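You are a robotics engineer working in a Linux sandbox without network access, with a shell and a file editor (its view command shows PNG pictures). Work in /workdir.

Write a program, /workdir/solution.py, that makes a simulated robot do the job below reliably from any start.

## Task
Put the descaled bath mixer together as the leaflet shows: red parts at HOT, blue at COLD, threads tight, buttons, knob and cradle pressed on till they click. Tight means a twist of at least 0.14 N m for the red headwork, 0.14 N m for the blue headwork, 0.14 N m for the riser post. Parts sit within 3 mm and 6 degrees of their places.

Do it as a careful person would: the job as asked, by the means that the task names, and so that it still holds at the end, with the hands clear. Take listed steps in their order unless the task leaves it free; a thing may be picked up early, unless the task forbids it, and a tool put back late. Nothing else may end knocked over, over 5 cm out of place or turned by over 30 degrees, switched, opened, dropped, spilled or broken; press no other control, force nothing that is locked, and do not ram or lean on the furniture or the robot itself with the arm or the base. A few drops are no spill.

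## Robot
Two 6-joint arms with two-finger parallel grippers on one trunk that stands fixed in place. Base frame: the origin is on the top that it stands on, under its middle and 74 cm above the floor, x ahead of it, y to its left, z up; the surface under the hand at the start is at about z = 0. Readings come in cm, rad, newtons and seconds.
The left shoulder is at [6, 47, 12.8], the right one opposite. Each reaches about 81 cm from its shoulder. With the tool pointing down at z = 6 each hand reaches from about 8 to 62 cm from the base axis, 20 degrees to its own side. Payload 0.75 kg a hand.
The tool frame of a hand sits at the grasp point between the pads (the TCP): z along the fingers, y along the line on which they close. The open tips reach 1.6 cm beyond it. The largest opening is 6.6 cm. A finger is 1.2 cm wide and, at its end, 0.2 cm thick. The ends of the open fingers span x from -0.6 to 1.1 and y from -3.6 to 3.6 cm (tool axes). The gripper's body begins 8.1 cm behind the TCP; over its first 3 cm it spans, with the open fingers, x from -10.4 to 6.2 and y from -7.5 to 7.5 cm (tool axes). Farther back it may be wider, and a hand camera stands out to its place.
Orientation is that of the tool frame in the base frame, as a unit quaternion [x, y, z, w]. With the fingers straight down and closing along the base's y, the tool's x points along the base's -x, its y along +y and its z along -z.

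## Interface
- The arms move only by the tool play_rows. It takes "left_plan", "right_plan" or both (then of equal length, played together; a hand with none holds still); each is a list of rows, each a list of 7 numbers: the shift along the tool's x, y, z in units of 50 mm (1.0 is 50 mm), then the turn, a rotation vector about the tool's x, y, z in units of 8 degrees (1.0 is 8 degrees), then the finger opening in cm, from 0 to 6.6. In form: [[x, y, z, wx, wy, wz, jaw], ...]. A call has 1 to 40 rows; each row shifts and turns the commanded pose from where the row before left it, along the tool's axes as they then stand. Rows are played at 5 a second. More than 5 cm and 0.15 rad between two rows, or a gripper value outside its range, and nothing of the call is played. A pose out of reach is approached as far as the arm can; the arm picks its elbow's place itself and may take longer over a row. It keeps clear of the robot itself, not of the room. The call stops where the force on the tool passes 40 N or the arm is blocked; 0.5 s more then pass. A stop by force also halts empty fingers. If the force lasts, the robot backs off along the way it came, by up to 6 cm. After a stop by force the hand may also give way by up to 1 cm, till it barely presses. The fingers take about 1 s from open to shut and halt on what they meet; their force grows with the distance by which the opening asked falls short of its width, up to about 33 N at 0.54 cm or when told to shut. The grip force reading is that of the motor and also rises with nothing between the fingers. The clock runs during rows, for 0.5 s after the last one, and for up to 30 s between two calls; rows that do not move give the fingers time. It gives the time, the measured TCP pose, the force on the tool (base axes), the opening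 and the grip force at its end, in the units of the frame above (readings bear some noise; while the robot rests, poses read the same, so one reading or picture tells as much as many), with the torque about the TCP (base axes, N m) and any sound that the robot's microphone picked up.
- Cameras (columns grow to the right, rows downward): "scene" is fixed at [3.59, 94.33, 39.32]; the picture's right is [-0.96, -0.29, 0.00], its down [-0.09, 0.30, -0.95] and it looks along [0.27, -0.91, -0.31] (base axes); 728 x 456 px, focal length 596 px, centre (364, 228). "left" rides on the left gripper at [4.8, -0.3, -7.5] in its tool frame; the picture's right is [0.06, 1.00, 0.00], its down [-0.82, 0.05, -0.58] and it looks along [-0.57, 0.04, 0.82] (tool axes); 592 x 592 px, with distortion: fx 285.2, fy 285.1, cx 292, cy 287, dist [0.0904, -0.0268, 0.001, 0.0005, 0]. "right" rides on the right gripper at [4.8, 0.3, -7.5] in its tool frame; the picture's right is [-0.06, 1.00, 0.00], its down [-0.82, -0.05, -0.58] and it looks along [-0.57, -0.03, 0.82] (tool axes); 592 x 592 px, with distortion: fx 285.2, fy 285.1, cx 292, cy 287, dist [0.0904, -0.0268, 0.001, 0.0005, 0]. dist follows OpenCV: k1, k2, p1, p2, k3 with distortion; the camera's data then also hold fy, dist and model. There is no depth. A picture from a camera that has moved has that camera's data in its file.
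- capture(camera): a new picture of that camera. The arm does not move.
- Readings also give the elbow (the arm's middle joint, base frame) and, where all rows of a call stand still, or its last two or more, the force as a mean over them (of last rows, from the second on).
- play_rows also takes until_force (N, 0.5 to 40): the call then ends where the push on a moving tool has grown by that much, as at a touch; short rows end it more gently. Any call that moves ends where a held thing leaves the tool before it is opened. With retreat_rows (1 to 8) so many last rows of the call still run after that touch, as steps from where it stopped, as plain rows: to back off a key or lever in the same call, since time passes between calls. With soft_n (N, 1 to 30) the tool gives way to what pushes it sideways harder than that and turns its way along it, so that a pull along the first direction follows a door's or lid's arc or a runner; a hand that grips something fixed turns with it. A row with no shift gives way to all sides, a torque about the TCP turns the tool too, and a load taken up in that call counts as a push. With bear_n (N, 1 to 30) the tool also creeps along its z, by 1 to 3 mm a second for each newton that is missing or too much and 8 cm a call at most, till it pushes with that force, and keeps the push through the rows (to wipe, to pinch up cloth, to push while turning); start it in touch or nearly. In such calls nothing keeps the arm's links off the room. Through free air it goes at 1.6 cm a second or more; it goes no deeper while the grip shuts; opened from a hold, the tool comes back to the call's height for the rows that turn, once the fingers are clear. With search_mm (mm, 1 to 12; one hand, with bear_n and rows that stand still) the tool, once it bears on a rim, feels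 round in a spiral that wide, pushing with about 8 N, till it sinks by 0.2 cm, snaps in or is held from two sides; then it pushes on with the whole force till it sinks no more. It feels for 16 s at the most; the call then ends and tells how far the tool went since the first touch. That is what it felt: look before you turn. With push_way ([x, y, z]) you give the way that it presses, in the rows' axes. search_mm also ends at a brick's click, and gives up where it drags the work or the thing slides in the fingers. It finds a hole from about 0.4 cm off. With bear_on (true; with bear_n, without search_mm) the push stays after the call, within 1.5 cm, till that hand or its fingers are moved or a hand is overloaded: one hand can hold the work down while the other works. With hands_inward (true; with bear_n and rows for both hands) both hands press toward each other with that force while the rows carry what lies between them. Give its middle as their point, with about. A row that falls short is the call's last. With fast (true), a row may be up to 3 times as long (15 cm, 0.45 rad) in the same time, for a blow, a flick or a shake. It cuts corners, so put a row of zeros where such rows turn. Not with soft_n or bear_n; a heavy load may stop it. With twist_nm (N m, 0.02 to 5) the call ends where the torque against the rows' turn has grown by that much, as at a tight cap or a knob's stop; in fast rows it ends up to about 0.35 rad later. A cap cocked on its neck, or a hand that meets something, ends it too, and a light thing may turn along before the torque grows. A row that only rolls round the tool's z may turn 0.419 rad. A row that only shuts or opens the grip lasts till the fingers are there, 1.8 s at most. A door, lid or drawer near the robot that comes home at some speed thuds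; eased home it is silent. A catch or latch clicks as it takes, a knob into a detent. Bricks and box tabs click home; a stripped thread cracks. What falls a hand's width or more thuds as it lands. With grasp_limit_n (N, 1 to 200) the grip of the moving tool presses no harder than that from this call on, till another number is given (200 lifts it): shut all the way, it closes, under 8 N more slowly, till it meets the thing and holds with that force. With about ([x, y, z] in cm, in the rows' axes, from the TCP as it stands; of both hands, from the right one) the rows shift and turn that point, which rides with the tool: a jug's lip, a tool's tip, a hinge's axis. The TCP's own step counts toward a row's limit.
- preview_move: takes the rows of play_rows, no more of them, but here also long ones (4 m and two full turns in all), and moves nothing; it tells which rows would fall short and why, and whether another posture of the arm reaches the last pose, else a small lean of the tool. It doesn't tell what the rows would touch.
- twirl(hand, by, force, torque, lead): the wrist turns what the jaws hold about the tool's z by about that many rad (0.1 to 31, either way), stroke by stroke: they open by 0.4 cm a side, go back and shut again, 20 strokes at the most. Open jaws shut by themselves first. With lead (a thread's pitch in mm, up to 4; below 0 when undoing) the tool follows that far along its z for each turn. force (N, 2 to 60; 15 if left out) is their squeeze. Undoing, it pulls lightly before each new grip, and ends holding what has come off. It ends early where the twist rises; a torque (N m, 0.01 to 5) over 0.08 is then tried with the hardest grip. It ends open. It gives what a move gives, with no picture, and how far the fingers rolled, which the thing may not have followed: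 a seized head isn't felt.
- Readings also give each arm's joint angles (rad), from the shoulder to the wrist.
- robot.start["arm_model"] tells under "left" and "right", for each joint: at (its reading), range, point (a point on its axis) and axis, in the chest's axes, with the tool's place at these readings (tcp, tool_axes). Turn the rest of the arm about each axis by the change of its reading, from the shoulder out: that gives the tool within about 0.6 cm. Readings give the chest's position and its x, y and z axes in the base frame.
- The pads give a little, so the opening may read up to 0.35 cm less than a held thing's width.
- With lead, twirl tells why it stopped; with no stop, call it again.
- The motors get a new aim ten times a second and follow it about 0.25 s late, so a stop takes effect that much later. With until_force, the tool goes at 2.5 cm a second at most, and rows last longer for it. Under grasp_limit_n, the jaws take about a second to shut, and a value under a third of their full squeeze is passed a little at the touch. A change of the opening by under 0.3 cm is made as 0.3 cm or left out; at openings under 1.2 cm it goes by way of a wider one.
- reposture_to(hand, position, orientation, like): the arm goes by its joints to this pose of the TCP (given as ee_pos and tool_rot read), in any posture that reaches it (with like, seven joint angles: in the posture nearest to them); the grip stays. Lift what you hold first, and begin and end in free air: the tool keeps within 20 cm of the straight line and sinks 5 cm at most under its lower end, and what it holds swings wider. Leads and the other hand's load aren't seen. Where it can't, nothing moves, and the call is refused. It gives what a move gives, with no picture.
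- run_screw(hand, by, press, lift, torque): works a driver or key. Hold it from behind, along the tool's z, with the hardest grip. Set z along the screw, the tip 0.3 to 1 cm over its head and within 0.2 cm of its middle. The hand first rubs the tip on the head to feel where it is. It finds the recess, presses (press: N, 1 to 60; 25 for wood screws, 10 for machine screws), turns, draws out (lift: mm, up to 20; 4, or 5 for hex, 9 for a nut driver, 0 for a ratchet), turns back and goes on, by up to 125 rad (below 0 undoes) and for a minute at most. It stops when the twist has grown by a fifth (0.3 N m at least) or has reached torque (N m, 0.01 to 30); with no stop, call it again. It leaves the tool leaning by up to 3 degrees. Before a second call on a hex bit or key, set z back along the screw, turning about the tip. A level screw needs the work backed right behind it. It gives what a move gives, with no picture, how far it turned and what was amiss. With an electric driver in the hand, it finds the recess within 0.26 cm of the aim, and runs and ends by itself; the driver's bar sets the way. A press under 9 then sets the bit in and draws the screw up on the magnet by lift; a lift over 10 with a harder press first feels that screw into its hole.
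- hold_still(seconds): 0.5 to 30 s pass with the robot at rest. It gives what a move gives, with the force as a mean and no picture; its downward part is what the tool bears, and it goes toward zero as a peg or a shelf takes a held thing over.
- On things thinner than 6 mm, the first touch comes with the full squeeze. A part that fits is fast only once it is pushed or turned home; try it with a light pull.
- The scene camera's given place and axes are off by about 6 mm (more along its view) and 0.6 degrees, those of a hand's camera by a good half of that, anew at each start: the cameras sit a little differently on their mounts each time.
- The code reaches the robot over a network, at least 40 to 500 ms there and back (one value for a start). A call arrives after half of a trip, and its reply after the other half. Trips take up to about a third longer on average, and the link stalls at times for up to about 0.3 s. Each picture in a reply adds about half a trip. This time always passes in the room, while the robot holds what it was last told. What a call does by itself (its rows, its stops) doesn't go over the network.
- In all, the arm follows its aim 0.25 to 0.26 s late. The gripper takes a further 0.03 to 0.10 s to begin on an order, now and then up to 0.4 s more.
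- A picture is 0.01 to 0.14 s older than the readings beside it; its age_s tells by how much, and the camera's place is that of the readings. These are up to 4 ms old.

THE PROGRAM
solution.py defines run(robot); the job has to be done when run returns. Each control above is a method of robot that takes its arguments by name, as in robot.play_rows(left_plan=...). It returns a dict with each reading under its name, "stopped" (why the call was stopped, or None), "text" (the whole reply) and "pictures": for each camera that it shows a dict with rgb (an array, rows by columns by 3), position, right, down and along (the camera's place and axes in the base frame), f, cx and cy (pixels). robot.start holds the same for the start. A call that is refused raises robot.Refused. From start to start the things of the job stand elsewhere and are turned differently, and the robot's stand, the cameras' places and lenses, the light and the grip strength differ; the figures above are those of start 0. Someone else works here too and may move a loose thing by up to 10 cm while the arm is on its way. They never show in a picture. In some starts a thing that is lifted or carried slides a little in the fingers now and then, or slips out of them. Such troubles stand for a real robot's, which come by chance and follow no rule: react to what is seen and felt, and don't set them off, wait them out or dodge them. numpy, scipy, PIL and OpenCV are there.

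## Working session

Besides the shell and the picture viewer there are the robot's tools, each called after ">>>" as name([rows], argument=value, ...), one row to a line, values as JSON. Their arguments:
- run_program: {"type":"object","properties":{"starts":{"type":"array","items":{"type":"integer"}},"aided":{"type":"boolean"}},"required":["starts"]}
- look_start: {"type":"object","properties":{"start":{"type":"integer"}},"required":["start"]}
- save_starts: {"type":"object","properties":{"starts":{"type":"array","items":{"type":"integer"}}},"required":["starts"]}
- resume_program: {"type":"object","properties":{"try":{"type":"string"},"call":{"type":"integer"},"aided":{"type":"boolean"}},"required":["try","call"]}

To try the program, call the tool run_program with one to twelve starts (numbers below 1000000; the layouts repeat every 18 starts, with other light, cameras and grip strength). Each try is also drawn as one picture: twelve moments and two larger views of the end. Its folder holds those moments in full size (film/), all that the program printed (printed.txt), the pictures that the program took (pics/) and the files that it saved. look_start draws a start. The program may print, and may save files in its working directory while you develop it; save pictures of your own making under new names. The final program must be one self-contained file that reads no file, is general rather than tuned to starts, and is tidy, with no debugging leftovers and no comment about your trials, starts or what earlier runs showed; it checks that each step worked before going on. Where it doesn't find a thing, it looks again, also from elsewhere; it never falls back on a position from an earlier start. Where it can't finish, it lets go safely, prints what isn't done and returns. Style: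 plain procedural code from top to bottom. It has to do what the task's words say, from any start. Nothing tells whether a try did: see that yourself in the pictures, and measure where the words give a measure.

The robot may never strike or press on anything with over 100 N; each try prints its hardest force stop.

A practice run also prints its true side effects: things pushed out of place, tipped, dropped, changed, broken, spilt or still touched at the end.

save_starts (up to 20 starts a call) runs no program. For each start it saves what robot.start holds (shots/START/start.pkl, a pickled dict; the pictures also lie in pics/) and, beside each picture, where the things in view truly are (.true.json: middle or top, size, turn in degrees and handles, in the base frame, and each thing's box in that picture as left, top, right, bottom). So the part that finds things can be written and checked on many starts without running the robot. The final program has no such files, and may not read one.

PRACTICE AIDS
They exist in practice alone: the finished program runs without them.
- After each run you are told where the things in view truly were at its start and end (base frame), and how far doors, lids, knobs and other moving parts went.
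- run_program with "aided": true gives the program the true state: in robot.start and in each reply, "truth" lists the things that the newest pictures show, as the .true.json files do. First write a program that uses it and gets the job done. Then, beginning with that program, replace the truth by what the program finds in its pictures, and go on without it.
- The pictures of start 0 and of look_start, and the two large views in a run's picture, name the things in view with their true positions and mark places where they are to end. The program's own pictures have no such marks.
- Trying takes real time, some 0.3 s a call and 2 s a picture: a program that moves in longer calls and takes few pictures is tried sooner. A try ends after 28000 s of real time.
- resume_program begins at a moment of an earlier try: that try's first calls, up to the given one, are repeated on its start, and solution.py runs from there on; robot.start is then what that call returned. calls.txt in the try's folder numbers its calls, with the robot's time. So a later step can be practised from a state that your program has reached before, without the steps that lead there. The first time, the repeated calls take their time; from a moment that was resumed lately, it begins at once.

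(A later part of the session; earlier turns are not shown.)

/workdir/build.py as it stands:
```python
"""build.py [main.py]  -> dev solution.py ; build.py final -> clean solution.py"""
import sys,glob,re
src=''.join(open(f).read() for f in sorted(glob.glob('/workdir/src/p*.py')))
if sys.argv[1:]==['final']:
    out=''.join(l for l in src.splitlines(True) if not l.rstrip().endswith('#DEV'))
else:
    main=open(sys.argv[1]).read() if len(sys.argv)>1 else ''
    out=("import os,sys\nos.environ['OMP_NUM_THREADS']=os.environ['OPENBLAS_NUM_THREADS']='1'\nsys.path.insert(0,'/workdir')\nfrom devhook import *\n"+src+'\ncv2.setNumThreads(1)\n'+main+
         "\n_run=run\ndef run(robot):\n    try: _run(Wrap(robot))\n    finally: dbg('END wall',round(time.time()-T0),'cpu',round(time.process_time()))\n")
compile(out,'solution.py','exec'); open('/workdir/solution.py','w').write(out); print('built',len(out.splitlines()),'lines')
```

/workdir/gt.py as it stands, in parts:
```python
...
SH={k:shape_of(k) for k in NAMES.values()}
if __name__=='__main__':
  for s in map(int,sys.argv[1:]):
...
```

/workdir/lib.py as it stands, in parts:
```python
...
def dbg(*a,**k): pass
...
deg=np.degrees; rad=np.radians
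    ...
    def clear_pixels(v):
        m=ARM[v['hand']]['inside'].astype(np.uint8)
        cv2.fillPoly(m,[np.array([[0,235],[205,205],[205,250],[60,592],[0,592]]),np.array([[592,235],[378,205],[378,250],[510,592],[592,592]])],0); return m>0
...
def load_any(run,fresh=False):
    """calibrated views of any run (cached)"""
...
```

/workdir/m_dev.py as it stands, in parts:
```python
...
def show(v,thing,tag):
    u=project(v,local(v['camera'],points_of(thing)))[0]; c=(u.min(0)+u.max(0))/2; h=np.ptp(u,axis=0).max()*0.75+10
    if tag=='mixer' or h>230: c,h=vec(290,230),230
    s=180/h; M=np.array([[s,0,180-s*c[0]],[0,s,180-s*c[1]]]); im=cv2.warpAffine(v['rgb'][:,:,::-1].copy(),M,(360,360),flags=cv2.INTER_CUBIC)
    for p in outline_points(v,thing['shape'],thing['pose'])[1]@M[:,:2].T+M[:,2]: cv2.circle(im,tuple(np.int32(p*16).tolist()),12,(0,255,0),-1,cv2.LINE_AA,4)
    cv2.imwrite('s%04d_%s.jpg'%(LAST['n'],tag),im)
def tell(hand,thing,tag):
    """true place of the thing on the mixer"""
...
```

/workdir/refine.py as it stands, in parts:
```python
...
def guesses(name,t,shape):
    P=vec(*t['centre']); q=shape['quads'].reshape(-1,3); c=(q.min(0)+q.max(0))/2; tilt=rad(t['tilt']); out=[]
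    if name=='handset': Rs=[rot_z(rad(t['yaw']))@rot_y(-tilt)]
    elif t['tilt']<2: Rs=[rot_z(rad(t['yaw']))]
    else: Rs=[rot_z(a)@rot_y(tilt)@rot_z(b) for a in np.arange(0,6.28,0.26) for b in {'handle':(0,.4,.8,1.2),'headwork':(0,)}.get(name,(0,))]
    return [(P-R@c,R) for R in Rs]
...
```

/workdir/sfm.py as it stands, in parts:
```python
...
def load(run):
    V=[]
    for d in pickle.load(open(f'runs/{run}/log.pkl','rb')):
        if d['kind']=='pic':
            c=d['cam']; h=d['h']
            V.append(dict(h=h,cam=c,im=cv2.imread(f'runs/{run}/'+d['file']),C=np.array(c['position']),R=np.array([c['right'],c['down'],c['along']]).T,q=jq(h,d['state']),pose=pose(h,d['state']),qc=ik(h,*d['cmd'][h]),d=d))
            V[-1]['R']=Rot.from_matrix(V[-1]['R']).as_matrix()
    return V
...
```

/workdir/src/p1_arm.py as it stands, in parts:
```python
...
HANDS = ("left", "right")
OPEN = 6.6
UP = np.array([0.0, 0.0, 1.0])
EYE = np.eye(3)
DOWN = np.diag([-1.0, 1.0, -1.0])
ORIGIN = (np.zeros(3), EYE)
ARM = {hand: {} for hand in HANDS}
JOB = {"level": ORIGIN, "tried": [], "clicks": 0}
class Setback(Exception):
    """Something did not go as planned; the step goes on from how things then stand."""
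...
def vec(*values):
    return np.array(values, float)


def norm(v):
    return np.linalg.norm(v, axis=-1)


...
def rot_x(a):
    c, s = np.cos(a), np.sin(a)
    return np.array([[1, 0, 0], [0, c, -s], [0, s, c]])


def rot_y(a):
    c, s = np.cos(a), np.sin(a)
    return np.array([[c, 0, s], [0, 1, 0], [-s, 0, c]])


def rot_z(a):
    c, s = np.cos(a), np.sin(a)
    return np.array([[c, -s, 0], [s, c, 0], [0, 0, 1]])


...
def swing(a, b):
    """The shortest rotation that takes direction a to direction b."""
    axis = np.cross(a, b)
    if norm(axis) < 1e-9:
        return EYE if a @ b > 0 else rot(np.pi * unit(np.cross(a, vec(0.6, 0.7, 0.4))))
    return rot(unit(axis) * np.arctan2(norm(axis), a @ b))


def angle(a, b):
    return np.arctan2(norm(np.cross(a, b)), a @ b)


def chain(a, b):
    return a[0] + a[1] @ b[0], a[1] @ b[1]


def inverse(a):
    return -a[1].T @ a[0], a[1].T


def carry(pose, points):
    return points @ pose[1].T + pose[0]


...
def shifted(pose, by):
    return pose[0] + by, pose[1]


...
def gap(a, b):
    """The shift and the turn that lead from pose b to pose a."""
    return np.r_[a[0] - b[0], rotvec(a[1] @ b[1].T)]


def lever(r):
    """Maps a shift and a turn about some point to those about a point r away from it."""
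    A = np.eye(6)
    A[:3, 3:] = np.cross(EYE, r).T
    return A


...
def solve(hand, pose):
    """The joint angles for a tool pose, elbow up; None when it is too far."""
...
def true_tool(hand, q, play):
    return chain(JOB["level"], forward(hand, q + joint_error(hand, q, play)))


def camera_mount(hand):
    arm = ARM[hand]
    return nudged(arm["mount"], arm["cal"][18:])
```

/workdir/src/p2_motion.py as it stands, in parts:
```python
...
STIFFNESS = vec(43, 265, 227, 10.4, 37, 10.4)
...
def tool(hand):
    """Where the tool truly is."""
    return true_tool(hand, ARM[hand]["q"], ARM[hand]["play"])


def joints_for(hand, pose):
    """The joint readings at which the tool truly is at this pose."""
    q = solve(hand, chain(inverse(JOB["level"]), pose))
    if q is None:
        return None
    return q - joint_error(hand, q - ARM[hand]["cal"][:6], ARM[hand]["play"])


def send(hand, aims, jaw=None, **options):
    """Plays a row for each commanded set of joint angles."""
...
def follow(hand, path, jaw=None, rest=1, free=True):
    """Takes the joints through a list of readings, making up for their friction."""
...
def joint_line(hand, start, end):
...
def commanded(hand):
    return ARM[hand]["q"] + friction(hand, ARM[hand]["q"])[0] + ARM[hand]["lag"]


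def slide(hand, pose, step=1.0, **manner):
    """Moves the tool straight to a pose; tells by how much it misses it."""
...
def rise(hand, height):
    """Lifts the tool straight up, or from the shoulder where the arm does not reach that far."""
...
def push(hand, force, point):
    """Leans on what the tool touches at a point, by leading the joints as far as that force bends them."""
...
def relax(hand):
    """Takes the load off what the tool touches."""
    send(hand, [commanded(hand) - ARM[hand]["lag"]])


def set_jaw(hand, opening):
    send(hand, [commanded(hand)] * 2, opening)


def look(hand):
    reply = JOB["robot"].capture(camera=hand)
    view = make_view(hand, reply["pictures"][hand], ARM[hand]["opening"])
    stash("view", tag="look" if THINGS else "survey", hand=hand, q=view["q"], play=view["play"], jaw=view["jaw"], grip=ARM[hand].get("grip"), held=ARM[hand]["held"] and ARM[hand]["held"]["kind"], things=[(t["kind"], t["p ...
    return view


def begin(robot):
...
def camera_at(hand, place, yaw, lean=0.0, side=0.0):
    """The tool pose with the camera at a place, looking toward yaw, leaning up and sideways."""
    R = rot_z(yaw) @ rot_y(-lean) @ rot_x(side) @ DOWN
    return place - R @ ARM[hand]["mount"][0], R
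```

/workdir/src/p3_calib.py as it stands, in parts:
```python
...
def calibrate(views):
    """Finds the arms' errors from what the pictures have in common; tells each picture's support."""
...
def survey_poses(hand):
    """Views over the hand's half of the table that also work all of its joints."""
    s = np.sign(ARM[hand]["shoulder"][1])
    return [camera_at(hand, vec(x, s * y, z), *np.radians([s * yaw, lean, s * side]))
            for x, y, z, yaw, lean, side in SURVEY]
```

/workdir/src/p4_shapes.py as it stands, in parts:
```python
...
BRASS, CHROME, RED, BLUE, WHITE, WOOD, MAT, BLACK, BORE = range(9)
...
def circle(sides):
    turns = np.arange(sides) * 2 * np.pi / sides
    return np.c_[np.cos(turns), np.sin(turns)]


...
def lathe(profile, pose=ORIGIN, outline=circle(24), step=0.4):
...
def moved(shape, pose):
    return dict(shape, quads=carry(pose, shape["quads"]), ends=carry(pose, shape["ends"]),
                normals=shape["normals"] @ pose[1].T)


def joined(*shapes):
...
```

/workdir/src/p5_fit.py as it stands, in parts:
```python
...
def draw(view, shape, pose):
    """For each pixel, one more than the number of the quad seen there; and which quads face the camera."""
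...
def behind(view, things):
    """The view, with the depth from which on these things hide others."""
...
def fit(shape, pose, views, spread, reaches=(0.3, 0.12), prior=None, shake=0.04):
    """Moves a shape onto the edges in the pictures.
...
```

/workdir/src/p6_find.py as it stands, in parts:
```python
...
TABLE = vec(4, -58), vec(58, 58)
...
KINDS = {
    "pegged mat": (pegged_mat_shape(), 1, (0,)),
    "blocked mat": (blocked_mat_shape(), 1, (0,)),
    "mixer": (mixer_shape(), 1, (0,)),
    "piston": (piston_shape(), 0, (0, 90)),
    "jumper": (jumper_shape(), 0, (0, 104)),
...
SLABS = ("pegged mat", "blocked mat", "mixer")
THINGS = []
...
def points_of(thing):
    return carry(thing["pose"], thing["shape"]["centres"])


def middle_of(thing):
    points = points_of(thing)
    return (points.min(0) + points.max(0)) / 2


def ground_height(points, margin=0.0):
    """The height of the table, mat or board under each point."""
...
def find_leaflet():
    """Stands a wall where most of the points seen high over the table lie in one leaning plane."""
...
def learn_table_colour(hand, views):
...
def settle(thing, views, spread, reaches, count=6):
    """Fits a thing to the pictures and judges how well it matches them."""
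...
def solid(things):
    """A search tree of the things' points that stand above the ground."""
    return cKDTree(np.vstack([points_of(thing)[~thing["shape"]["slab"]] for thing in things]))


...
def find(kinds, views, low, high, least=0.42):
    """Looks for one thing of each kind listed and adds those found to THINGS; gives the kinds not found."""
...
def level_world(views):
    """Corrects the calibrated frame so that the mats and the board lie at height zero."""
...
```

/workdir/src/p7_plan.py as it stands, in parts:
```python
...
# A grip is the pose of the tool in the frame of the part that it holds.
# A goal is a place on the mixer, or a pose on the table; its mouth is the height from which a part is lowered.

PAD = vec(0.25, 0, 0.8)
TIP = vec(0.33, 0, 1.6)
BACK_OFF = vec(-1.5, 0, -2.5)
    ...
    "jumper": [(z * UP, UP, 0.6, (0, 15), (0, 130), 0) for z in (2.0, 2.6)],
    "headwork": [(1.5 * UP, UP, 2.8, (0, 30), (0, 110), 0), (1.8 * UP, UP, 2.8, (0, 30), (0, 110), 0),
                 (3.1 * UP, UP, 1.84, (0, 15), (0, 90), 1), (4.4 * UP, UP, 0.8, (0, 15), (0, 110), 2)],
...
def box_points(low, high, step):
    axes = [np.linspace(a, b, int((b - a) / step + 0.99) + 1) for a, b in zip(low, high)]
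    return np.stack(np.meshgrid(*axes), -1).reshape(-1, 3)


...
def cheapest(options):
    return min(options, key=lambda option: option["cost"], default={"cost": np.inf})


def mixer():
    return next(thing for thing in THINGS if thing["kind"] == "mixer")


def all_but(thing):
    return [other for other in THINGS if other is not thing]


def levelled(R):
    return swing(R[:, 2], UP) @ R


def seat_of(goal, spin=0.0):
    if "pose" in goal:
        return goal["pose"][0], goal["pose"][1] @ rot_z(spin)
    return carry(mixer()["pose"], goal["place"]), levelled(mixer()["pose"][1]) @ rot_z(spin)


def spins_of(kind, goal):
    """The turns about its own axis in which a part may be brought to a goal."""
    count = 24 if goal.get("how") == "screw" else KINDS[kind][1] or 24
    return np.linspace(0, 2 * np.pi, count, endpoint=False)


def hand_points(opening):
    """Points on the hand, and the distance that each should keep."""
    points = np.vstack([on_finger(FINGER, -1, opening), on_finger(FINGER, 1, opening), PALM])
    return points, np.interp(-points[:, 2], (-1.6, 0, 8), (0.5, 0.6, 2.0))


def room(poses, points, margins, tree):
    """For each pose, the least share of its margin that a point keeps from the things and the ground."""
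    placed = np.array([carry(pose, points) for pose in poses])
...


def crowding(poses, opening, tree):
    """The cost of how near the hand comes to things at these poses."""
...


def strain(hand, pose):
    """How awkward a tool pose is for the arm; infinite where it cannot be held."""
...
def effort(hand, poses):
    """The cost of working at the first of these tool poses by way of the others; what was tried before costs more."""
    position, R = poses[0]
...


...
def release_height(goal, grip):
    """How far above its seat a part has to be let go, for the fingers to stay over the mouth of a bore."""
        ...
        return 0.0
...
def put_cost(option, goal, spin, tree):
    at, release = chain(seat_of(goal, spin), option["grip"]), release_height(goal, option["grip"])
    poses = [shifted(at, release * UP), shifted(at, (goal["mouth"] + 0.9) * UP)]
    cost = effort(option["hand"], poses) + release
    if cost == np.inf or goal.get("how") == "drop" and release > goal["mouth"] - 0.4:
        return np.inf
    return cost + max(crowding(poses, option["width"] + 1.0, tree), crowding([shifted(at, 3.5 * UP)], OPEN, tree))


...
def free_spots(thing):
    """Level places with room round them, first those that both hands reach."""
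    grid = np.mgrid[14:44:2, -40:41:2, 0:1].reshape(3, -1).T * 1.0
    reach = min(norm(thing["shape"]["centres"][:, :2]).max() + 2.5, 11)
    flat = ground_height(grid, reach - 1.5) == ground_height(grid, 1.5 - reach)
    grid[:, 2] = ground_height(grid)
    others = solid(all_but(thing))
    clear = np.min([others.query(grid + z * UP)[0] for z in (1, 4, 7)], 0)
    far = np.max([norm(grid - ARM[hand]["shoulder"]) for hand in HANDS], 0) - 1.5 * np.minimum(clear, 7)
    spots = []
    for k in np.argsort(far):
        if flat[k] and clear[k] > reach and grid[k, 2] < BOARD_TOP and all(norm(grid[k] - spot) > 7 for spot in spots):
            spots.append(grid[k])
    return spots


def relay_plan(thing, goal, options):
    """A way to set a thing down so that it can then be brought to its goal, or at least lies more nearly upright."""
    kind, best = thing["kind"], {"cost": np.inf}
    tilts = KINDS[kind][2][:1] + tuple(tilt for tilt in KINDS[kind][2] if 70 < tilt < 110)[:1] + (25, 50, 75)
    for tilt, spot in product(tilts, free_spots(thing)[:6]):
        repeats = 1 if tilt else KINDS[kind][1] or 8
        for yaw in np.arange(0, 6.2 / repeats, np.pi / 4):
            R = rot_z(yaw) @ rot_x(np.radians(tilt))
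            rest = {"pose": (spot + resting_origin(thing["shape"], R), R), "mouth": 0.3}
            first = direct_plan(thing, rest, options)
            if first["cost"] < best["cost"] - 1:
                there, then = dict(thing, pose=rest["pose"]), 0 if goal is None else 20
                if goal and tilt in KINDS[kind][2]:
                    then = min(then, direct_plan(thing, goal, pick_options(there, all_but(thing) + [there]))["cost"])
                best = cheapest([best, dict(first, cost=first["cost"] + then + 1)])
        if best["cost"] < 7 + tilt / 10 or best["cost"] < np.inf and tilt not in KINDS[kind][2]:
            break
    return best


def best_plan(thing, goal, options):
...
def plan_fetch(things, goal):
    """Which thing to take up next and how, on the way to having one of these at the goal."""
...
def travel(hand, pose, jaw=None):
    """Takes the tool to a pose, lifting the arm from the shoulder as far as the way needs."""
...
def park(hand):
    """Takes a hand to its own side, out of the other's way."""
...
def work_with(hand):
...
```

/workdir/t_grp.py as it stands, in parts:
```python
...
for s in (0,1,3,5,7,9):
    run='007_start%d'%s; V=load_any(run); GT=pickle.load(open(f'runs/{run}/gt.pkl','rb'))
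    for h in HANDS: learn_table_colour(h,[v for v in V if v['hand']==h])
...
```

```bash
cd /workdir && python3 - <<'E'
def sub(f,a,b):
    s=open(f).read(); assert s.count(a)==1,(f,a,s.count(a)); open(f,'w').write(s.replace(a,b))
f='src/p7_plan.py'
sub(f,'''# A goal is a place on the mixer, or a pose on the table; its mouth is the height from which a part is lowered.
''','''# A goal is a place on the mixer or a pose on the table.
''')
sub(f,'''    poses = [shifted(at, release * UP), shifted(at, (goal["mouth"] + 0.9) * UP)]
    cost = effort(option["hand"], poses) + release
    if cost == np.inf or goal.get("how") == "drop" and release > goal["mouth"] - 0.4:
        return np.inf
''','''    if carry(at, -10 * UP)[2] < 4 or at[1][2, 2] > 0.4 or release > max(goal["mouth"] - 0.4, 0):
        return np.inf
    poses = [shifted(at, release * UP), shifted(at, (goal["clear"] + 0.9) * UP)]
    cost = effort(option["hand"], poses) + release
    if cost == np.inf:
        return cost
''')
sub(f,'''R), "mouth": 0.3}''','''R), "clear": 0.3, "mouth": 0.3}''')
E
cat > src/p8_see.py <<'E'


# ---------------------------------------------------------------- keeping track of things

def stand_upright(thing):
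    """Sets a thing that is seen to stand nearly upright on level ground exactly so."""
    position, R = thing["pose"]
    floor = ground_height(position) * (thing["kind"] not in SLABS)
    if angle(R[:, 2], UP) < 0.1 and abs(position[2] - floor) < 0.25:
        thing["pose"] = np.r_[position[:2], floor], levelled(R)
        return True
    return False


def spread_about(pose, point, spread):
    """The covariance of a pose that shifts and turns by about this much round a point."""
    A = lever(pose[0] - point)
    return A @ np.diag(np.square(spread)) @ A.T


def near(thing, distance):
    """The other things that come this close to one."""
    middle = middle_of(thing)
    return [other for other in all_but(thing) if other["kind"] in KINDS and norm(points_of(other) - middle).min() < distance]


def held_pose(hand):
    return chain(tool(hand), inverse(ARM[hand]["grip"]))


def sight_held(hand, view):
    """Fits the held part to a picture, in the tool's frame, and blanks it out there."""
    arm = ARM[hand]
    inside = dict(view, clear=clear_pixels(view), camera=camera_mount(hand))
    pose = inverse(arm["grip"])
    seen = settle(dict(arm["held"], pose=pose), [inside], spread_about(pose, PAD, (0.12, 0.03, 0.1, 0.015, 0.06, 0.05)),
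                  (0.36, 0.15, 0.08))
    if seen["match"] < 0.52:
        for shift, turn in product(((0, 0, 0), (0, 0, 0.7), (0.6, 0, 0), (-0.6, 0, 0)), (0, -0.3, 0.3)):
            slid = chain((PAD + shift - rot_y(turn) @ PAD, rot_y(turn)), pose)
            spread = spread_about(slid, PAD, (0.25, 0.03, 0.25, 0.03, 0.15, 0.08))
            other = settle(dict(arm["held"], pose=slid), [inside], spread, (0.6, 0.3, 0.15, 0.08))
            seen = dict(other, match=other["match"] - 0.07) if other["match"] - 0.07 > seen["match"] else seen
    dbg("held", gap(seen["pose"], pose) * vec(10, 10, 10, 57, 57, 57), np.array(seen["detail"]))  #DEV
    show(inside, seen, "held")  #DEV
    arm["grip"] = inverse(seen["pose"])
    view["clear"] = inside["clear"] & (draw(inside, seen["shape"], seen["pose"])[0] == 0)


def sight_mixer(view, anew=True):
    """Fits the mixer to a picture; where it is not about where it was, it is looked for."""
    thing = mixer()
    view, before = behind(view, near(thing, 12)), thing["pose"]
    prior = (before[0] * vec(1, 1, 0), levelled(before[1])) if anew else before
    ahead = carry(view["camera"], 12 * UP)
    spread = spread_about(prior, ahead, vec(0.25, 0.25, 0.12, 0.004, 0.004, 0.01) * (1 if anew else 0.4))
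    pose, edges = fit(thing["shape"], prior, [view], spread, (0.5, 0.2, 0.08) if anew else (0.25, 0.12, 0.08), shake=0.005)
    if edges < 0.5:
        spread = spread_about(prior, ahead, (1, 1, 0.12, 0.004, 0.004, 0.08))
        wide = fit(thing["shape"], prior, [view], spread, (1.5, 0.8, 0.4, 0.2, 0.08), shake=0.005)
        pose, edges = wide if wide[1] > edges + 0.05 else (pose, edges)
    dbg("mixer", gap(pose, before) * vec(10, 10, 10, 57, 57, 57), edges)  #DEV
    show(view, dict(thing, pose=pose), "mixer")  #DEV
    if edges < (0.33 if thing.pop("just found", False) else 0.42):
        thing["lost"] = True
        raise Setback("the mixer is not where it was")
    thing["pose"] = pose


def sight_part(thing, view, guesses, spread):
    """Fits a loose part to a picture from each of these poses; where none suits, it is looked for."""
    view = behind(view, near(thing, 6))
    seen = max((settle(dict(thing, pose=pose), [view], spread, (1.6 * spread[0], 0.2, 0.1)) for pose in guesses),
               key=lambda guess: guess["match"])
    dbg("part", thing["kind"], gap(seen["pose"], guesses[0]) * vec(10, 10, 10, 57, 57, 57), np.array(seen["detail"]))  #DEV
    show(view, seen, "part")  #DEV
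    if seen["match"] < (0.3 if thing.pop("just found", False) else 0.42):
        thing["lost"] = True
        raise Setback(f"the {thing['kind']} is not where it was")
    thing["pose"] = seen["pose"]


def sight_loose(thing, view):
    tilt = 0.01 if stand_upright(thing) else 0.06
    sight_part(thing, view, [thing["pose"]], [0.3, 0.3, 0.08, tilt, tilt, 0.1])


def look_from(hand, choices):
    """Takes a picture from the first of each list of tool poses that the arm reaches with room to spare."""
    work_with(hand)
    views, tree, held = [], solid(all_but(ARM[hand]["held"])), ARM[hand]["held"]
    for poses in choices:
        for lift, pose in product((0, 4, 8, -3), poses):
            pose = shifted(pose, lift * UP)
            if strain(hand, pose) < np.inf and crowding([pose, shifted(pose, (-9 if held else -3) * UP)], OPEN, tree) < 0.1:
                travel(hand, pose, None if held else OPEN)
                views.append(look(hand))
                if held:
                    sight_held(hand, views[-1])
                break
    return views


def free_hands():
    """The hands that can look round: the one that holds a part, or else both."""
    return [hand for hand in HANDS if ARM[hand]["held"]] or HANDS


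def look_round(spot):
    hand = min(free_hands(), key=lambda hand: norm(spot - ARM[hand]["shoulder"]))
    way = spot - ARM[hand]["shoulder"]
    return look_from(hand, [[camera_at(hand, spot * vec(1, 1, 0) + rot_z(yaw) @ vec(-back, 0, 27), yaw, lean)
                             for back, lean in ((9, 0), (16, 0.25), (23, 0.5), (2, -0.2))]
                            for yaw in np.arctan2(way[1], way[0]) + np.radians((-75, -25, 25, 75))])


def look_all_over():
    return [view for hand in free_hands() for view in look_from(hand, [[pose] for pose in survey_poses(hand)])]


def find_again(thing):
    """Looks for a thing round where it was last known, then all over the table."""
    kind, spot = thing["kind"], middle_of(thing)
    views = look_round(spot)
    hidden = [behind(view, near(thing, 6)) for view in views]
    tilt, drops = (0.01, [0]) if kind == "mixer" else (0.25, np.arange(0, min(spot[2], 4), 0.7))
    seen = max((settle(dict(thing, pose=shifted(thing["pose"], -drop * UP)), hidden, [0.6] * 3 + [tilt, tilt, 0.2], (0.7, 0.35, 0.15))
                for drop in drops), key=lambda guess: guess["match"])
    dbg("AGAIN", kind, len(views), seen["pose"][0] - thing["pose"][0], np.array(seen["detail"]))  #DEV
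    THINGS[:] = all_but(thing)
    reach = 14 + norm(thing["shape"]["centres"][:, :2]).max()
    if seen["match"] < 0.52 and views and not find([kind], views, spot[:2] - reach, spot[:2] + reach, max(0.48, seen["match"])):
        seen = THINGS.pop()
    if seen["match"] < 0.42 and not find([kind], views + look_all_over(), *TABLE):
        seen = THINGS.pop()
    dbg("FOUND", kind, middle_of(seen), np.degrees(angle(seen["pose"][1][:, 2], UP)), seen["match"])  #DEV
    if seen["match"] >= 0.42 or kind == "mixer":
        thing.update({"pose": seen["pose"], "lost": seen["match"] < 0.42, "just found": True})
        stand_upright(thing)
        THINGS.append(thing)


def survey():
    """Calibrates the arms and finds the things on the table; tells whether the mixer is among them."""
    views = []
    for shift in (vec(0, 0, 0), vec(-3, 2, 2)):
        for hand in HANDS:
            work_with(hand)
            for pose in survey_poses(hand):
                follow(hand, joint_line(hand, ARM[hand]["q"], solve(hand, shifted(pose, shift))), OPEN, rest=0)
                views.append(look(hand))
        support = calibrate(views)
        dbg("support", support)  #DEV
        for hand in HANDS:
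            learn_table_colour(hand, [view for view in views if view["hand"] == hand])
        THINGS.clear()
        if np.median(support) > 30 and not find(SLABS, views, *TABLE):
            break
    if not any(thing["kind"] == "mixer" for thing in THINGS):
        return False
    level_world(views)
    find_leaflet()
    foot = joined(lathe([(10, 0, BLACK), (10, 7, BLACK), (6, 8, BLACK), (6, 17, BLACK), (0, 17)], ORIGIN, circle(48), 1))
    THINGS.extend({"kind": "arm", "shape": foot, "pose": (ARM[hand]["shoulder"] * vec(1, 1, 0), EYE)} for hand in HANDS)
    missing = find([step["kind"] for step in STEPS], views, *TABLE)
    dbg("missing", missing)  #DEV
    if missing:
        find(missing, views + look_all_over(), *TABLE)
    for thing in THINGS:
        stand_upright(thing)
    return True
E
rm src/p8_job.py; cat > src/p9_job.py <<'E'


# ---------------------------------------------------------------- the job
# For each step: the part, where it comes to rest on the mixer, how far above that it is clear of the mixer,
# how far above that it has to be in line, and what makes it fast.

HOT, COLD = -9, 9
STEPS = [{"kind": kind, "place": vec(*place), "clear": clear, "mouth": mouth, "how": how}
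         for kind, place, clear, mouth, how in (
             ("piston", (0, 0, 7.2), 1.9, 1.88, "drop"),
             ("jumper", (HOT, 0, 6.9), 1.6, 1.57, "drop"),
             ("jumper", (COLD, 0, 6.9), 1.6, 1.57, "drop"),
             ("red headwork", (HOT, 0, 8.2), 1.7, 1.7, "screw"),
             ("blue headwork", (COLD, 0, 8.2), 1.7, 1.7, "screw"),
             ("shroud", (HOT, 0, 8.55), 6.0, 3.15, "set"),
             ("shroud", (COLD, 0, 8.55), 6.0, 3.15, "set"),
             ("handle", (HOT, 0, 11.6), 2.9, 2.9, "set"),
             ("handle", (COLD, 0, 11.6), 2.9, 2.9, "set"),
             ("knob", (0, -5.6, 8.2), 1.0, 1.0, "press"),
             ("red button", (HOT, 0, 13.6), 0.9, 0.9, "press"),
             ("blue button", (COLD, 0, 13.6), 0.9, 0.9, "press"),
             ("riser", (0, 0, 8.75), 1.7, 0.75, "screw"),
             ("cradle", (0, 0, 17.8), 1.2, 1.15, "press"),
             ("handset", (0.28, 0, 21.0), 2.4, 1.0, "set"))]
THREAD_DEPTH, THREAD_PITCH = 0.5, 0.18
SCREW_HOLDS = {"headwork": (1.15, 2.8), "riser": (3.4, 1.4)}


def take(plan):
    """Takes up a part and lifts it clear."""
    thing, hand, grip = plan["thing"], plan["hand"], plan["grip"]
    arm, opening = ARM[hand], plan["width"] + plan["spare"]
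    JOB["tried"].append(plan["at"])
    work_with(hand)
    travel(hand, shifted(plan["at"], 5 * UP), OPEN)
    on_thing = chain(inverse(thing["pose"]), plan["at"])
    sight_loose(thing, look(hand))
    tell(None, thing, "take")  #DEV
    at = chain(thing["pose"], on_thing)
    slide(hand, shifted(at, 2.5 * UP), jaw=opening, rest=2)
    miss = slide(hand, at, free=False)
    if 0.15 < norm(miss) < 0.5:
        miss = slide(hand, at, free=False)
    dbg("at part", 10 * miss, arm["force"])  #DEV
    if norm(miss) > 0.4:
        raise Setback("something is in the fingers' way")
    position, R = chain(inverse(tool(hand)), chain(at, inverse(grip)))
    set_jaw(hand, 0)
    dbg("opening", arm["opening"])  #DEV
    if not max(plan["width"] - 0.6, 0.25) < arm["opening"] < plan["width"] + 0.45:
        set_jaw(hand, opening)
        thing["lost"] = True
        raise Setback("the fingers did not shut on the part")
    centre, axis = position + R @ plan["point"], R @ plan["axis"]
    R = swing(axis, axis * vec(1, 0, 1)) @ R
    arm.update(held=thing, plan=plan, squeezed=arm["opening"], grip=inverse((centre * vec(1, 0, 1) - R @ plan["point"], R)))
    rise(hand, 7 if thing["pose"][0][2] > 6 else 4)


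def bring(hand, seat, height, **manner):
    """Moves the held part to a height over its seat; tells by how much it misses that."""
    slide(hand, chain(shifted(seat, height * UP), ARM[hand]["grip"]), **manner)
    miss = held_pose(hand)[0] - seat[0] - height * UP
    dbg("bring %.2f" % height, 10 * miss, ARM[hand]["force"])  #DEV
    return miss


def sight_work(hand, goal, anew=False):
    view = look(hand)
    sight_held(hand, view)
    if "place" in goal:
        sight_mixer(view, anew)


def lower(hand, goal, spin):
    """Lowers the held part onto its seat.  Where it meets a rim, it is tried again at the likeliest place left."""
    arm = ARM[hand]
    floor = release_height(goal, arm["grip"])
    spots = box_points((-0.45, -0.45, 0), (0.45, 0.45, 0), 0.05)
    passes = np.exp(-(norm(spots[:, None] - spots) / 0.13) ** 4)
    belief = np.exp(-0.5 * (norm(spots) / 0.11) ** 2) + 0.08 * np.exp(-0.5 * (norm(spots) / 0.25) ** 2)
    rim, aim, odds = goal["mouth"], np.zeros(3), belief
    stem = mixer()["pose"][1] @ JOB.get(("stem", *goal["place"][:2]), np.zeros(3))
    for peck in range(9):
        seat = seat_of(goal, spin)
        for _ in range(2):
            if norm(bring(hand, shifted(seat, aim + stem * (rim > 1)), rim + 0.35) / vec(0.09, 0.09, 0.3)) < 1:
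                break
        first, last = max(rim - 0.45, floor - 0.3), floor - 0.3 * (floor == 0)
        for height in np.linspace(first, last, int(max(first - last, 0) / 0.8 + 0.9) + 1):
            miss = bring(hand, shifted(seat, aim + stem * (height > 1)), height, step=0.3, free=False)
            if miss[2] > 0.65 or miss[2] > 0.15 and arm["force"][2] > 6:
                break
        level = height + miss[2]
        if level < floor + (0.15 + 0.06 * peck if goal["how"] == "screw" else 0.4):
            return
        tell(hand, arm["held"], "blocked at %.2f" % level)  #DEV
        tried = (aim + miss) * vec(1, 1, 0)
        odds = (odds if abs(level - rim) < 0.6 else belief) * (1 - 0.9 * np.exp(-(norm(spots - tried) / 0.13) ** 4))
        bring(hand, shifted(seat, tried + stem * (level > 1)), level + 0.4)
        sight_work(hand, goal)
        rim, aim = level, spots[(passes @ odds).argmax()]
    raise Setback(f"the {goal['kind']} does not go onto its seat")


def press_down(hand, point, forces):
    """Presses harder and harder until something clicks."""
    start = tool(hand)[0]
    for force in forces:
        if JOB["clicks"] or norm(tool(hand)[0] - start) > 0.6:
            break
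        push(hand, -force * UP, point)
        dbg("push", force, 10 * (tool(hand)[0] - start), ARM[hand]["force"])  #DEV


def let_go(hand):
    arm = ARM[hand]
    relax(hand)
    arm["held"]["pose"], arm["held"] = held_pose(hand), None
    set_jaw(hand, arm["plan"]["width"] + 1.0)
    rise(hand, 3.5)
    set_jaw(hand, OPEN)


def put(hand, goal, spin):
    """Brings the held part to a goal, lets go of it and looks where it then is."""
    arm = ARM[hand]
    thing, hover = arm["held"], chain(shifted(seat_of(goal, spin), (goal["clear"] + 0.9) * UP), arm["grip"])
    backs = [hover[1] @ BACK_OFF * share for share in (1, 0.5)]
    poses = [shifted(hover, np.r_[back[:2], max(back[2], 0.7)]) for back in backs] + [shifted(hover, 0.7 * UP)]
    travel(hand, next((pose for pose in poses if strain(hand, pose) < np.inf), hover))
    sight_work(hand, goal, anew=True)
    cost = put_cost(dict(arm["plan"], grip=arm["grip"]), goal, spin, solid(all_but(thing)))
    JOB["tried"].append(chain(seat_of(goal, spin), arm["grip"]))
    if cost == np.inf:
        raise Setback("the part has moved in the fingers")
    bring(hand, seat_of(goal, spin), goal["clear"] + 0.9)
    if "pose" in goal:
        for height in (0.3, -0.25):
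            bring(hand, seat_of(goal, spin), height, step=0.3, free=False)
        let_go(hand)
        return sight_loose(thing, look(hand))
    sight_work(hand, goal)
    JOB["clicks"] = 0
    lower(hand, goal, spin)
    if goal["how"] == "press" and tool(hand)[1][2, 2] < -0.85:
        press_down(hand, held_pose(hand)[0], (12, 18))
    let_go(hand)
    sight_seated(thing, goal, look(hand))


def sight_seated(thing, goal, view, depth=0.0):
    """Looks at a part that should be on its seat, or that much deeper."""
    tell(None, thing, "seated")  #DEV
    sight_mixer(view)
    seat = seat_of(goal)[0] - depth * UP, levelled(thing["pose"][1])
    sight_part(thing, view, [seat, thing["pose"]], [0.12, 0.12, 0.15, 0.04, 0.04, 0.06])


def is_seated(thing, goal):
    position, R = chain(inverse(seat_of(goal)), thing["pose"])
    period = 2 * np.pi / len(spins_of(thing["kind"], goal))
    yaw = (np.arctan2(R[1, 0], R[0, 0]) + period / 2) % period - period / 2
    depth = THREAD_DEPTH * (goal["how"] == "screw")
    dbg("seat?", position, np.degrees([angle(R[:, 2], UP), yaw]), level=1 if norm(position) < 3 else 2)  #DEV
    return (norm(position[:2]) < 0.27 and -0.3 - depth < position[2] < 0.3 and angle(R[:, 2], UP) < 0.09
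            and (period < 1 or abs(yaw) < 0.085))


def press(thing, goal):
    """Presses a part home with the shut fingertips; tells whether it clicked."""
    tree, top = solid(all_but(thing)), vec(0, 0, thing["shape"]["centres"][norm(thing["shape"]["centres"][:, :2]) < 0.5, 2].max())
    options = []
    for hand, yaw, lean in product(HANDS, np.arange(12) * np.pi / 6, (0, 0.2, 0.4, 0.6)):
        R = rot_z(yaw) @ rot_x(lean) @ DOWN
        at = seat_of(goal)[0] + top - R @ TIP, R
        cost = effort(hand, [at, shifted(at, 2 * UP)]) + 3 * lean + crowding([at, shifted(at, 2 * UP)], 0, tree)
        options.append({"cost": cost + 0.01 * norm(tool(hand)[0] - at[0]), "hand": hand, "at": at})
    plan = cheapest(options)
    if plan["cost"] == np.inf:
        raise Setback("the part's top is out of reach")
    hand, R = plan["hand"], plan["at"][1]
    JOB["tried"].append(plan["at"])
    work_with(hand)
    travel(hand, shifted(plan["at"], 2 * UP), OPEN)
    sight_seated(thing, goal, look(hand))
    at = seat_of(goal)[0] + top - R @ TIP, R
    slide(hand, shifted(at, 0.8 * UP), jaw=0, rest=5)
    for height in (0.3, -0.3):
        slide(hand, shifted(at, height * UP), step=0.3, free=height > 0)
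    press_down(hand, at[0] + R @ TIP, (16, 22, 27, 31))
    relax(hand)
    rise(hand, 3)
    set_jaw(hand, OPEN)
    sight_seated(thing, goal, look(hand))
    return JOB["clicks"] > 0


def roll(hand, by, **options):
    """Turns the last joint alone."""
    return send(hand, [commanded(hand) + vec(0, 0, 0, 0, 0, by)] * 2, **options)


def screwing_plan(thing, goal):
    """The hand that screws a part down, and the readings of its last joint between which it has room."""
    height, width = SCREW_HOLDS[thing["kind"].split()[-1]]
    tree, options, turns = solid(all_but(thing)), [], np.arange(-11, 12) * np.pi / 12
    for hand in HANDS:
        q = joints_for(hand, (seat_of(goal)[0] + (height + TIP[2]) * UP, DOWN))
        if q is not None:
            poses = [true_tool(hand, np.r_[q[:5], turn], ARM[hand]["play"]) for turn in turns]
            free = room(poses, *hand_points(width + 1.5), tree) > 0.6
            for count, first in product((20, 16, 12, 8, 4), range(len(turns))):
                if free[first:first + count + 1].sum() > count:
                    cost = strain(hand, poses[first]) + 8 / count + 0.01 * norm(tool(hand)[0] - poses[0][0])
                    options.append({"cost": cost, "hand": hand, "at": poses[first], "stroke": count * np.pi / 12, "width": width})
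    return cheapest(options)


def screw(thing, goal):
    """Screws a part down, stroke by stroke; tells whether it got tight."""
    plan = screwing_plan(thing, goal)
    if plan["cost"] == np.inf:
        raise Setback("the thread is out of reach")
    hand, opening, stroke = plan["hand"], plan["width"] + 1.3, plan["stroke"]
    arm, on_seat = ARM[hand], plan["at"][0] - seat_of(goal)[0]
    dbg("SCREW", hand, plan["cost"], stroke)  #DEV
    work_with(hand)
    travel(hand, true_tool(hand, joints_for(hand, plan["at"]) - vec(0, 0.08, 0, 0, 0, 0), arm["play"]), OPEN)
    sight_seated(thing, goal, look(hand))
    at = seat_of(goal)[0] + on_seat, plan["at"][1]
    above = joints_for(hand, at)
    if above is None:
        raise Setback("the thread is out of reach")
    follow(hand, joint_line(hand, arm["q"], above - vec(0, 0.015, 0, 0, 0, 0)), opening, rest=2)
    slide(hand, at)
    start, twist = arm["q"][5], 0
    for turned in np.arange(0, 32, stroke):
        slide(hand, shifted(at, -min(turned / 2 / np.pi * THREAD_PITCH, THREAD_DEPTH) * UP))
        set_jaw(hand, 0)
        dbg("stroke", 10 * (tool(hand)[0] - at[0]), arm["opening"], arm["torque"][2], arm["force"])  #DEV
        if arm["opening"] < plan["width"] - 0.6:
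            break
        slide(hand, shifted(tool(hand), -0.1 * UP), free=False)
        done = roll(hand, start + stroke - arm["q"][5], twist_nm=0.12)
        dbg("rolled", arm["q"][5] - start, 10 * (tool(hand)[0] - at[0]), arm["opening"], arm["torque"][2], arm["lag"][5], arm["force"])  #DEV
        if not done or abs(arm["torque"][2]) > 0.12:
            for _ in range(12):
                twist = abs(arm["torque"][2])
                if twist > 0.26:
                    break
                roll(hand, (0.3 - twist) / STIFFNESS[5] + 0.015)
                dbg("twist", arm["q"][5] - start, arm["opening"], "%.3f" % arm["torque"][2], arm["lag"][5])  #DEV
        relax(hand)
        set_jaw(hand, opening)
        tell(hand, thing, "stroke")  #DEV
        if twist > 0.19:
            break
        roll(hand, start - arm["q"][5])
    set_jaw(hand, opening)
    rise(hand, 3.5)
    set_jaw(hand, OPEN)
    sight_seated(thing, goal, look(hand), THREAD_DEPTH)
    return twist > 0.19 and (thing["pose"][0] - seat_of(goal)[0])[2] < 0.25 - THREAD_DEPTH


def deliver(hand, goal):
    """Brings the held part to the goal, or sets it down where it can be taken up better."""
    arm = ARM[hand]
    thing, plan = arm["held"], arm["plan"]
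    if plan.pop("thing", None) is None:
        plan = best_plan(thing, goal if thing["kind"] == goal.get("kind") else None, [dict(plan, grip=arm["grip"], cost=0)])
        dbg("REPLAN", plan["cost"], "place" in plan.get("goal", ()))  #DEV
    if plan["cost"] == np.inf:
        raise Setback(f"there is no way to set the {thing['kind']} down")
    put(hand, plan["goal"], plan["spin"])


def advance(goal):
    """Does the next thing that a step needs; tells whether the step is then done."""
    lost = [thing for thing in THINGS if thing.get("lost")]
    holding = [hand for hand in HANDS if ARM[hand]["held"]]
    things = [thing for thing in THINGS if thing["kind"] == goal["kind"]]
    begun = [thing for thing in things if norm(thing["pose"][0] - seat_of(goal)[0]) < 4]
    if lost:
        find_again(lost[0])
    elif holding:
        deliver(holding[0], goal)
    elif not things:
        find([goal["kind"]], look_all_over(), *TABLE)
    elif begun and is_seated(begun[0], goal):
        thing = begun[0]
        if goal["how"] == "screw" and not screw(thing, goal) or goal["how"] == "press" and not (JOB["clicks"] or press(thing, goal)):
            return False
        fix_to_mixer(thing, goal)
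        return True
    else:
        plan = plan_fetch(begun or things, goal)
        dbg("PLAN", goal["kind"], plan["cost"], *([] if plan["cost"] == np.inf else [plan["thing"]["kind"], "direct" if "place" in plan["goal"] else "relay", plan["hand"], plan["key"], middle_of(plan["thing"])]))  #DEV
        if plan["cost"] == np.inf:
            things[0]["lost"] = True
            raise Setback(f"there is no way to take the {goal['kind']}")
        take(plan)
    return False


def fix_to_mixer(thing, goal):
    """Makes a part that is in place a piece of the mixer's shape."""
    position, R = chain(inverse(mixer()["pose"]), thing["pose"])
    place = goal["place"] - THREAD_DEPTH * (goal["how"] == "screw") * UP
    offset = 0.6 * (position - place) * vec(1, 1, 0) * (goal["kind"] == "jumper")
    JOB["stem", place[0], place[1]] = offset
    mixer()["shape"] = joined(mixer()["shape"], moved(thing["shape"], (place + offset, levelled(R))))
    THINGS[:] = all_but(thing)


def withdraw():
    """After a setback, notes a part that has slipped out, and lifts the hand that was at work."""
    for hand in HANDS:
        arm = ARM[hand]
        if arm["held"] and arm["opening"] < arm["squeezed"] / 2:
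            arm["held"].update(pose=held_pose(hand), lost=True)
            arm["held"] = None
        if room([shifted(tool(hand), -3 * UP)], *hand_points(arm["opening"]), solid(THINGS))[0] < 1 or arm["held"]:
            if not arm["held"] and arm["jaw"] < arm["opening"]:
                set_jaw(hand, arm["opening"] + 1)
            rise(hand, 4)


def install(goal):
    """Works at a step until it is done; gives what keeps it from being done, if anything."""
    JOB["tried"], JOB["clicks"], trouble, upset = [], 0, "it could not be made fast", False
    for _ in range(24):
        snapshot(goal)  #DEV
        try:
            if upset:
                upset = False
                withdraw()
            if advance(goal):
                return None
        except Setback as setback:
            dbg("SETBACK", setback)  #DEV
            trouble, upset = str(setback), True
    return trouble


def clear_hands():
    """Sets down what is still held and takes both hands away."""
    for hand in HANDS:
        for _ in range(3):
            try:
                withdraw()
                if ARM[hand]["held"]:
                    ARM[hand]["plan"].pop("thing", None)
                    deliver(hand, {})
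                park(hand)
                break
            except Setback as setback:
                print("While clearing the hands:", setback)


def run(robot):
    begin(robot)
    todo = list(STEPS)
    try:
        trouble = resume(todo) and None if RESUME else None if survey() else "the mixer was not found"  #DEV
        """  #DEV
        trouble = None if survey() else "the mixer was not found"
        """  #DEV
    except Setback as setback:
        trouble = str(setback)
    while todo and not trouble:
        trouble = install(todo[0])
        todo = todo if trouble else todo[1:]
        dbg("DONE", len(STEPS) - len(todo), trouble)  #DEV
    if THINGS:
        clear_hands()
    if todo:
        print(f"Not done ({trouble}):", ", ".join(step["kind"] for step in todo))
E
cat >> m_dev.py <<'E'
RESUME=__RESUME__
def snapshot(goal):
    A={h:{k:v for k,v in ARM[h].items() if k not in('maps','inside')} for h in HANDS}
    T=[dict(t) for t in THINGS]; ids={id(t):n for t,n in zip(THINGS,T)}
    for t in T:
        if t['kind'] in KINDS and t['kind']!='mixer': t['shape']=None
    for h in HANDS:
        if A[h]['held']: A[h]['held']=ids[id(A[h]['held'])]
        if 'plan' in A[h]: A[h]['plan']={k:(True if k=='thing' else v) for k,v in A[h]['plan'].items()}
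    pickle.dump((A,T,{k:v for k,v in JOB.items() if k not in('robot','cloud')},[s is goal for s in STEPS].index(True),LAST.get('m')),open('state%04d.pkl'%LAST['n'],'wb'))
def resume(todo):
    A,T,J,k,m=pickle.load(open(RESUME,'rb'))
    for h in HANDS: ARM[h].update(A[h])
    for t in T: t['shape']=t['shape'] or KINDS[t['kind']][0]
    THINGS[:]=T; JOB.update(J); del todo[:k]
    if m: LAST['m']=m
    return True
E
python3 - <<'E'
s=open('/workdir/build.py').read()
s=s.replace("""    main=open(sys.argv[1]).read() if len(sys.argv)>1 else ''
""","""    main=open(sys.argv[1]).read().replace('__RESUME__',repr(os.path.abspath(sys.argv[2]) if len(sys.argv)>2 else None))
""").replace("import sys,glob,re","import sys,glob,re,os")
open('/workdir/build.py','w').write(s)
E
cat > t_plan.py <<'E'
from lib import *
import lib
def world(s):
    run='007_start%d'%s; JOB['level']=ORIGIN; V=load_any(run); f=f'runs/{run}/things.pkl'; THINGS.clear()
    T,JOB['level']=pickle.load(open(f,'rb')); THINGS[:]=T
    for t in THINGS:
        if t['kind'] in KINDS: t['shape']=KINDS[t['kind']][0]
    foot = joined(lathe([(10, 0, BLACK), (10, 7, BLACK), (6, 8, BLACK), (6, 17, BLACK), (0, 17)], ORIGIN, circle(48), 1))
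    THINGS.extend({"kind": "arm", "shape": foot, "pose": (ARM[hand]["shoulder"] * vec(1, 1, 0), EYE)} for hand in HANDS)
    for h in HANDS: ARM[h].update(q=solve(h,(vec(22,46*np.sign(ARM[h]['shoulder'][1]),24),DOWN)),held=None)
def plan_all():
    out=[]
    for step in STEPS:
        for it in range(4):
            t1=time.time(); p=plan_fetch([t for t in THINGS if t['kind']==step['kind']],step)
            txt='%s %.1f'%(step['kind'].replace('headwork','hw').replace('button','bt'),p['cost'])
            if p['cost']<np.inf: txt+=' %s%d/%d'%(p['hand'][0],p['key'][2],p['key'][0])+('n' if p['spare']<1 else '')
            if time.time()-t1>8: txt+=' (%.0fs)'%(time.time()-t1)
            if p['cost']==np.inf: out.append(txt); thing=[t for t in THINGS if t['kind']==step['kind']][0]; break
            thing=p['thing']
            if 'place' in p['goal']: out.append(txt); break
            thing['pose']=seat_of(p['goal'],p['spin']); out.append(txt+' RELAY %s t%d'%(thing['kind'],deg(angle(thing['pose'][1][:,2],UP))))
        thing['pose']=seat_of(step)
        if step['how']=='screw': q=screwing_plan(thing,step); out.append('scr %.1f %.1f'%(q['cost'],q.get('stroke',0)))
        fix_to_mixer(thing,step)
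    return ' | '.join(out)
if __name__=='__main__':
  for s in map(int,sys.argv[1:]):
    world(s); t0=time.time(); o=plan_all(); print(s,'%.0fs'%(time.time()-t0),o,flush=True)
E
(python3 t_plan.py 0 1 2 3 > /tmp/a.txt 2>&1 &) ; timeout 560 python3 t_plan.py 5 7 9 11; cat /tmp/a.txt
```

```text
5 40s piston 0.6 l-10/1 | jumper 0.8 l10/1 (9s) | jumper 1.4 l30/1 | red hw 1.4 l-60/1 | scr 0.9 5.2 | blue hw 1.4 l-70/1 | scr 0.9 5.2 | shroud 0.1 l0/0 | shroud 1.0 l-30/0 | handle 1.9 r0/0 RELAY handle t0 | handle 0.5 l0/0 | handle 0.5 r0/0 | knob 0.1 l0/0 | red bt 0.1 l0/1 | blue bt 0.6 r-20/1 | riser 2.8 r80/0 | scr 1.6 5.2 | cradle 3.4 r-20/0 | handset 1.1 r60/0
7 50s piston 1.9 l-70/1 | jumper 0.8 l10/1 | jumper 2.0 l-40/1 | red hw 1.4 l70/1 | scr 0.9 5.2 | blue hw 1.5 l-50/1 | scr 0.9 5.2 | shroud 0.2 l0/0 | shroud 1.5 l-40/0 | handle 2.1 r0/0 (9s) RELAY handle t0 | handle 0.6 l0/0 | handle 7.0 r-90/3 | knob 0.5 l10/0 | red bt 0.2 l0/1 | blue bt 0.4 r-10/1 | riser 1.9 r50/0 | scr 2.0 5.2 | cradle 3.6 r-20/0 | handset 1.2 r-60/0
9 35s piston 0.6 l-10/1 | jumper 0.8 l10/1 | jumper 1.4 l20/1 | red hw 2.4 l-70/2 | scr 0.9 5.2 | blue hw 1.5 l60/1 | scr 0.9 5.2 | shroud 0.1 l0/0 | shroud 1.0 l30/0 | handle 1.9 r0/0 RELAY handle t0 | handle 0.5 l0/0 | handle 0.5 r0/0 | knob 1.8 l40/0 | red bt 0.1 l0/1 | blue bt 1.0 l30/1 | riser 1.5 r70/0 | scr 1.0 5.2 | cradle 3.4 r-20/0 | handset 1.1 r60/0
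11 36s piston 0.6 l-10/1 | jumper 0.8 l10/1 | jumper 1.3 l20/1 | red hw 1.5 l-80/1 | scr 0.9 5.2 | blue hw 1.5 l60/1 | scr 0.9 5.2 | shroud 0.1 l0/0 | shroud 0.8 l30/0 | handle 3.1 r20/0 | handle 0.5 r0/0 | knob 0.1 l0/0 | red bt 0.1 l0/1 | blue bt 0.7 l30/0 | riser 1.5 r-80/0 | scr 1.0 5.2 | cradle 0.6 r-10/0 | handset 0.9 r70/0
0 123s piston 0.6 l-10/1 | jumper 0.8 l10/1 (8s) | jumper 1.3 l20/1 | red hw 6.0 l-90/2 (85s) | scr 0.9 5.2 | blue hw 1.5 l70/1 | scr 1.0 5.2 | shroud 0.3 l-10/0 | shroud 0.8 l30/0 | handle 1.9 r0/0 RELAY handle t0 | handle 0.5 l0/0 | handle 0.5 r0/0 | knob 0.1 l0/0 | red bt 0.1 l0/1 | blue bt 0.6 r-20/1 | riser 0.7 r-20/0 | scr 1.0 5.2 | cradle 4.5 r-20/0 | handset 1.5 r-60/0
1 34s piston 0.6 l-10/1 | jumper 0.8 l10/1 | jumper 4.7 l-70/0 | red hw 2.7 l-80/2 | scr 0.9 5.2 | blue hw 1.5 l60/1 | scr 0.9 5.2 | shroud 0.1 l0/0 | shroud 0.7 l-30/0 | handle 2.0 r0/0 RELAY handle t0 | handle 0.5 l0/0 | handle 1.8 r10/0 | knob 0.1 l0/0 | red bt 0.1 l0/1 | blue bt 1.0 l30/1 | riser 1.6 r80/1 | scr 1.0 5.2 | cradle 3.7 r-20/0 | handset 1.2 r-60/0
```

```bash
cd /workdir && python3 build.py m_dev.py && python3 -m pyflakes solution.py 2>/dev/null | head
```

```text
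built 2100 lines
```

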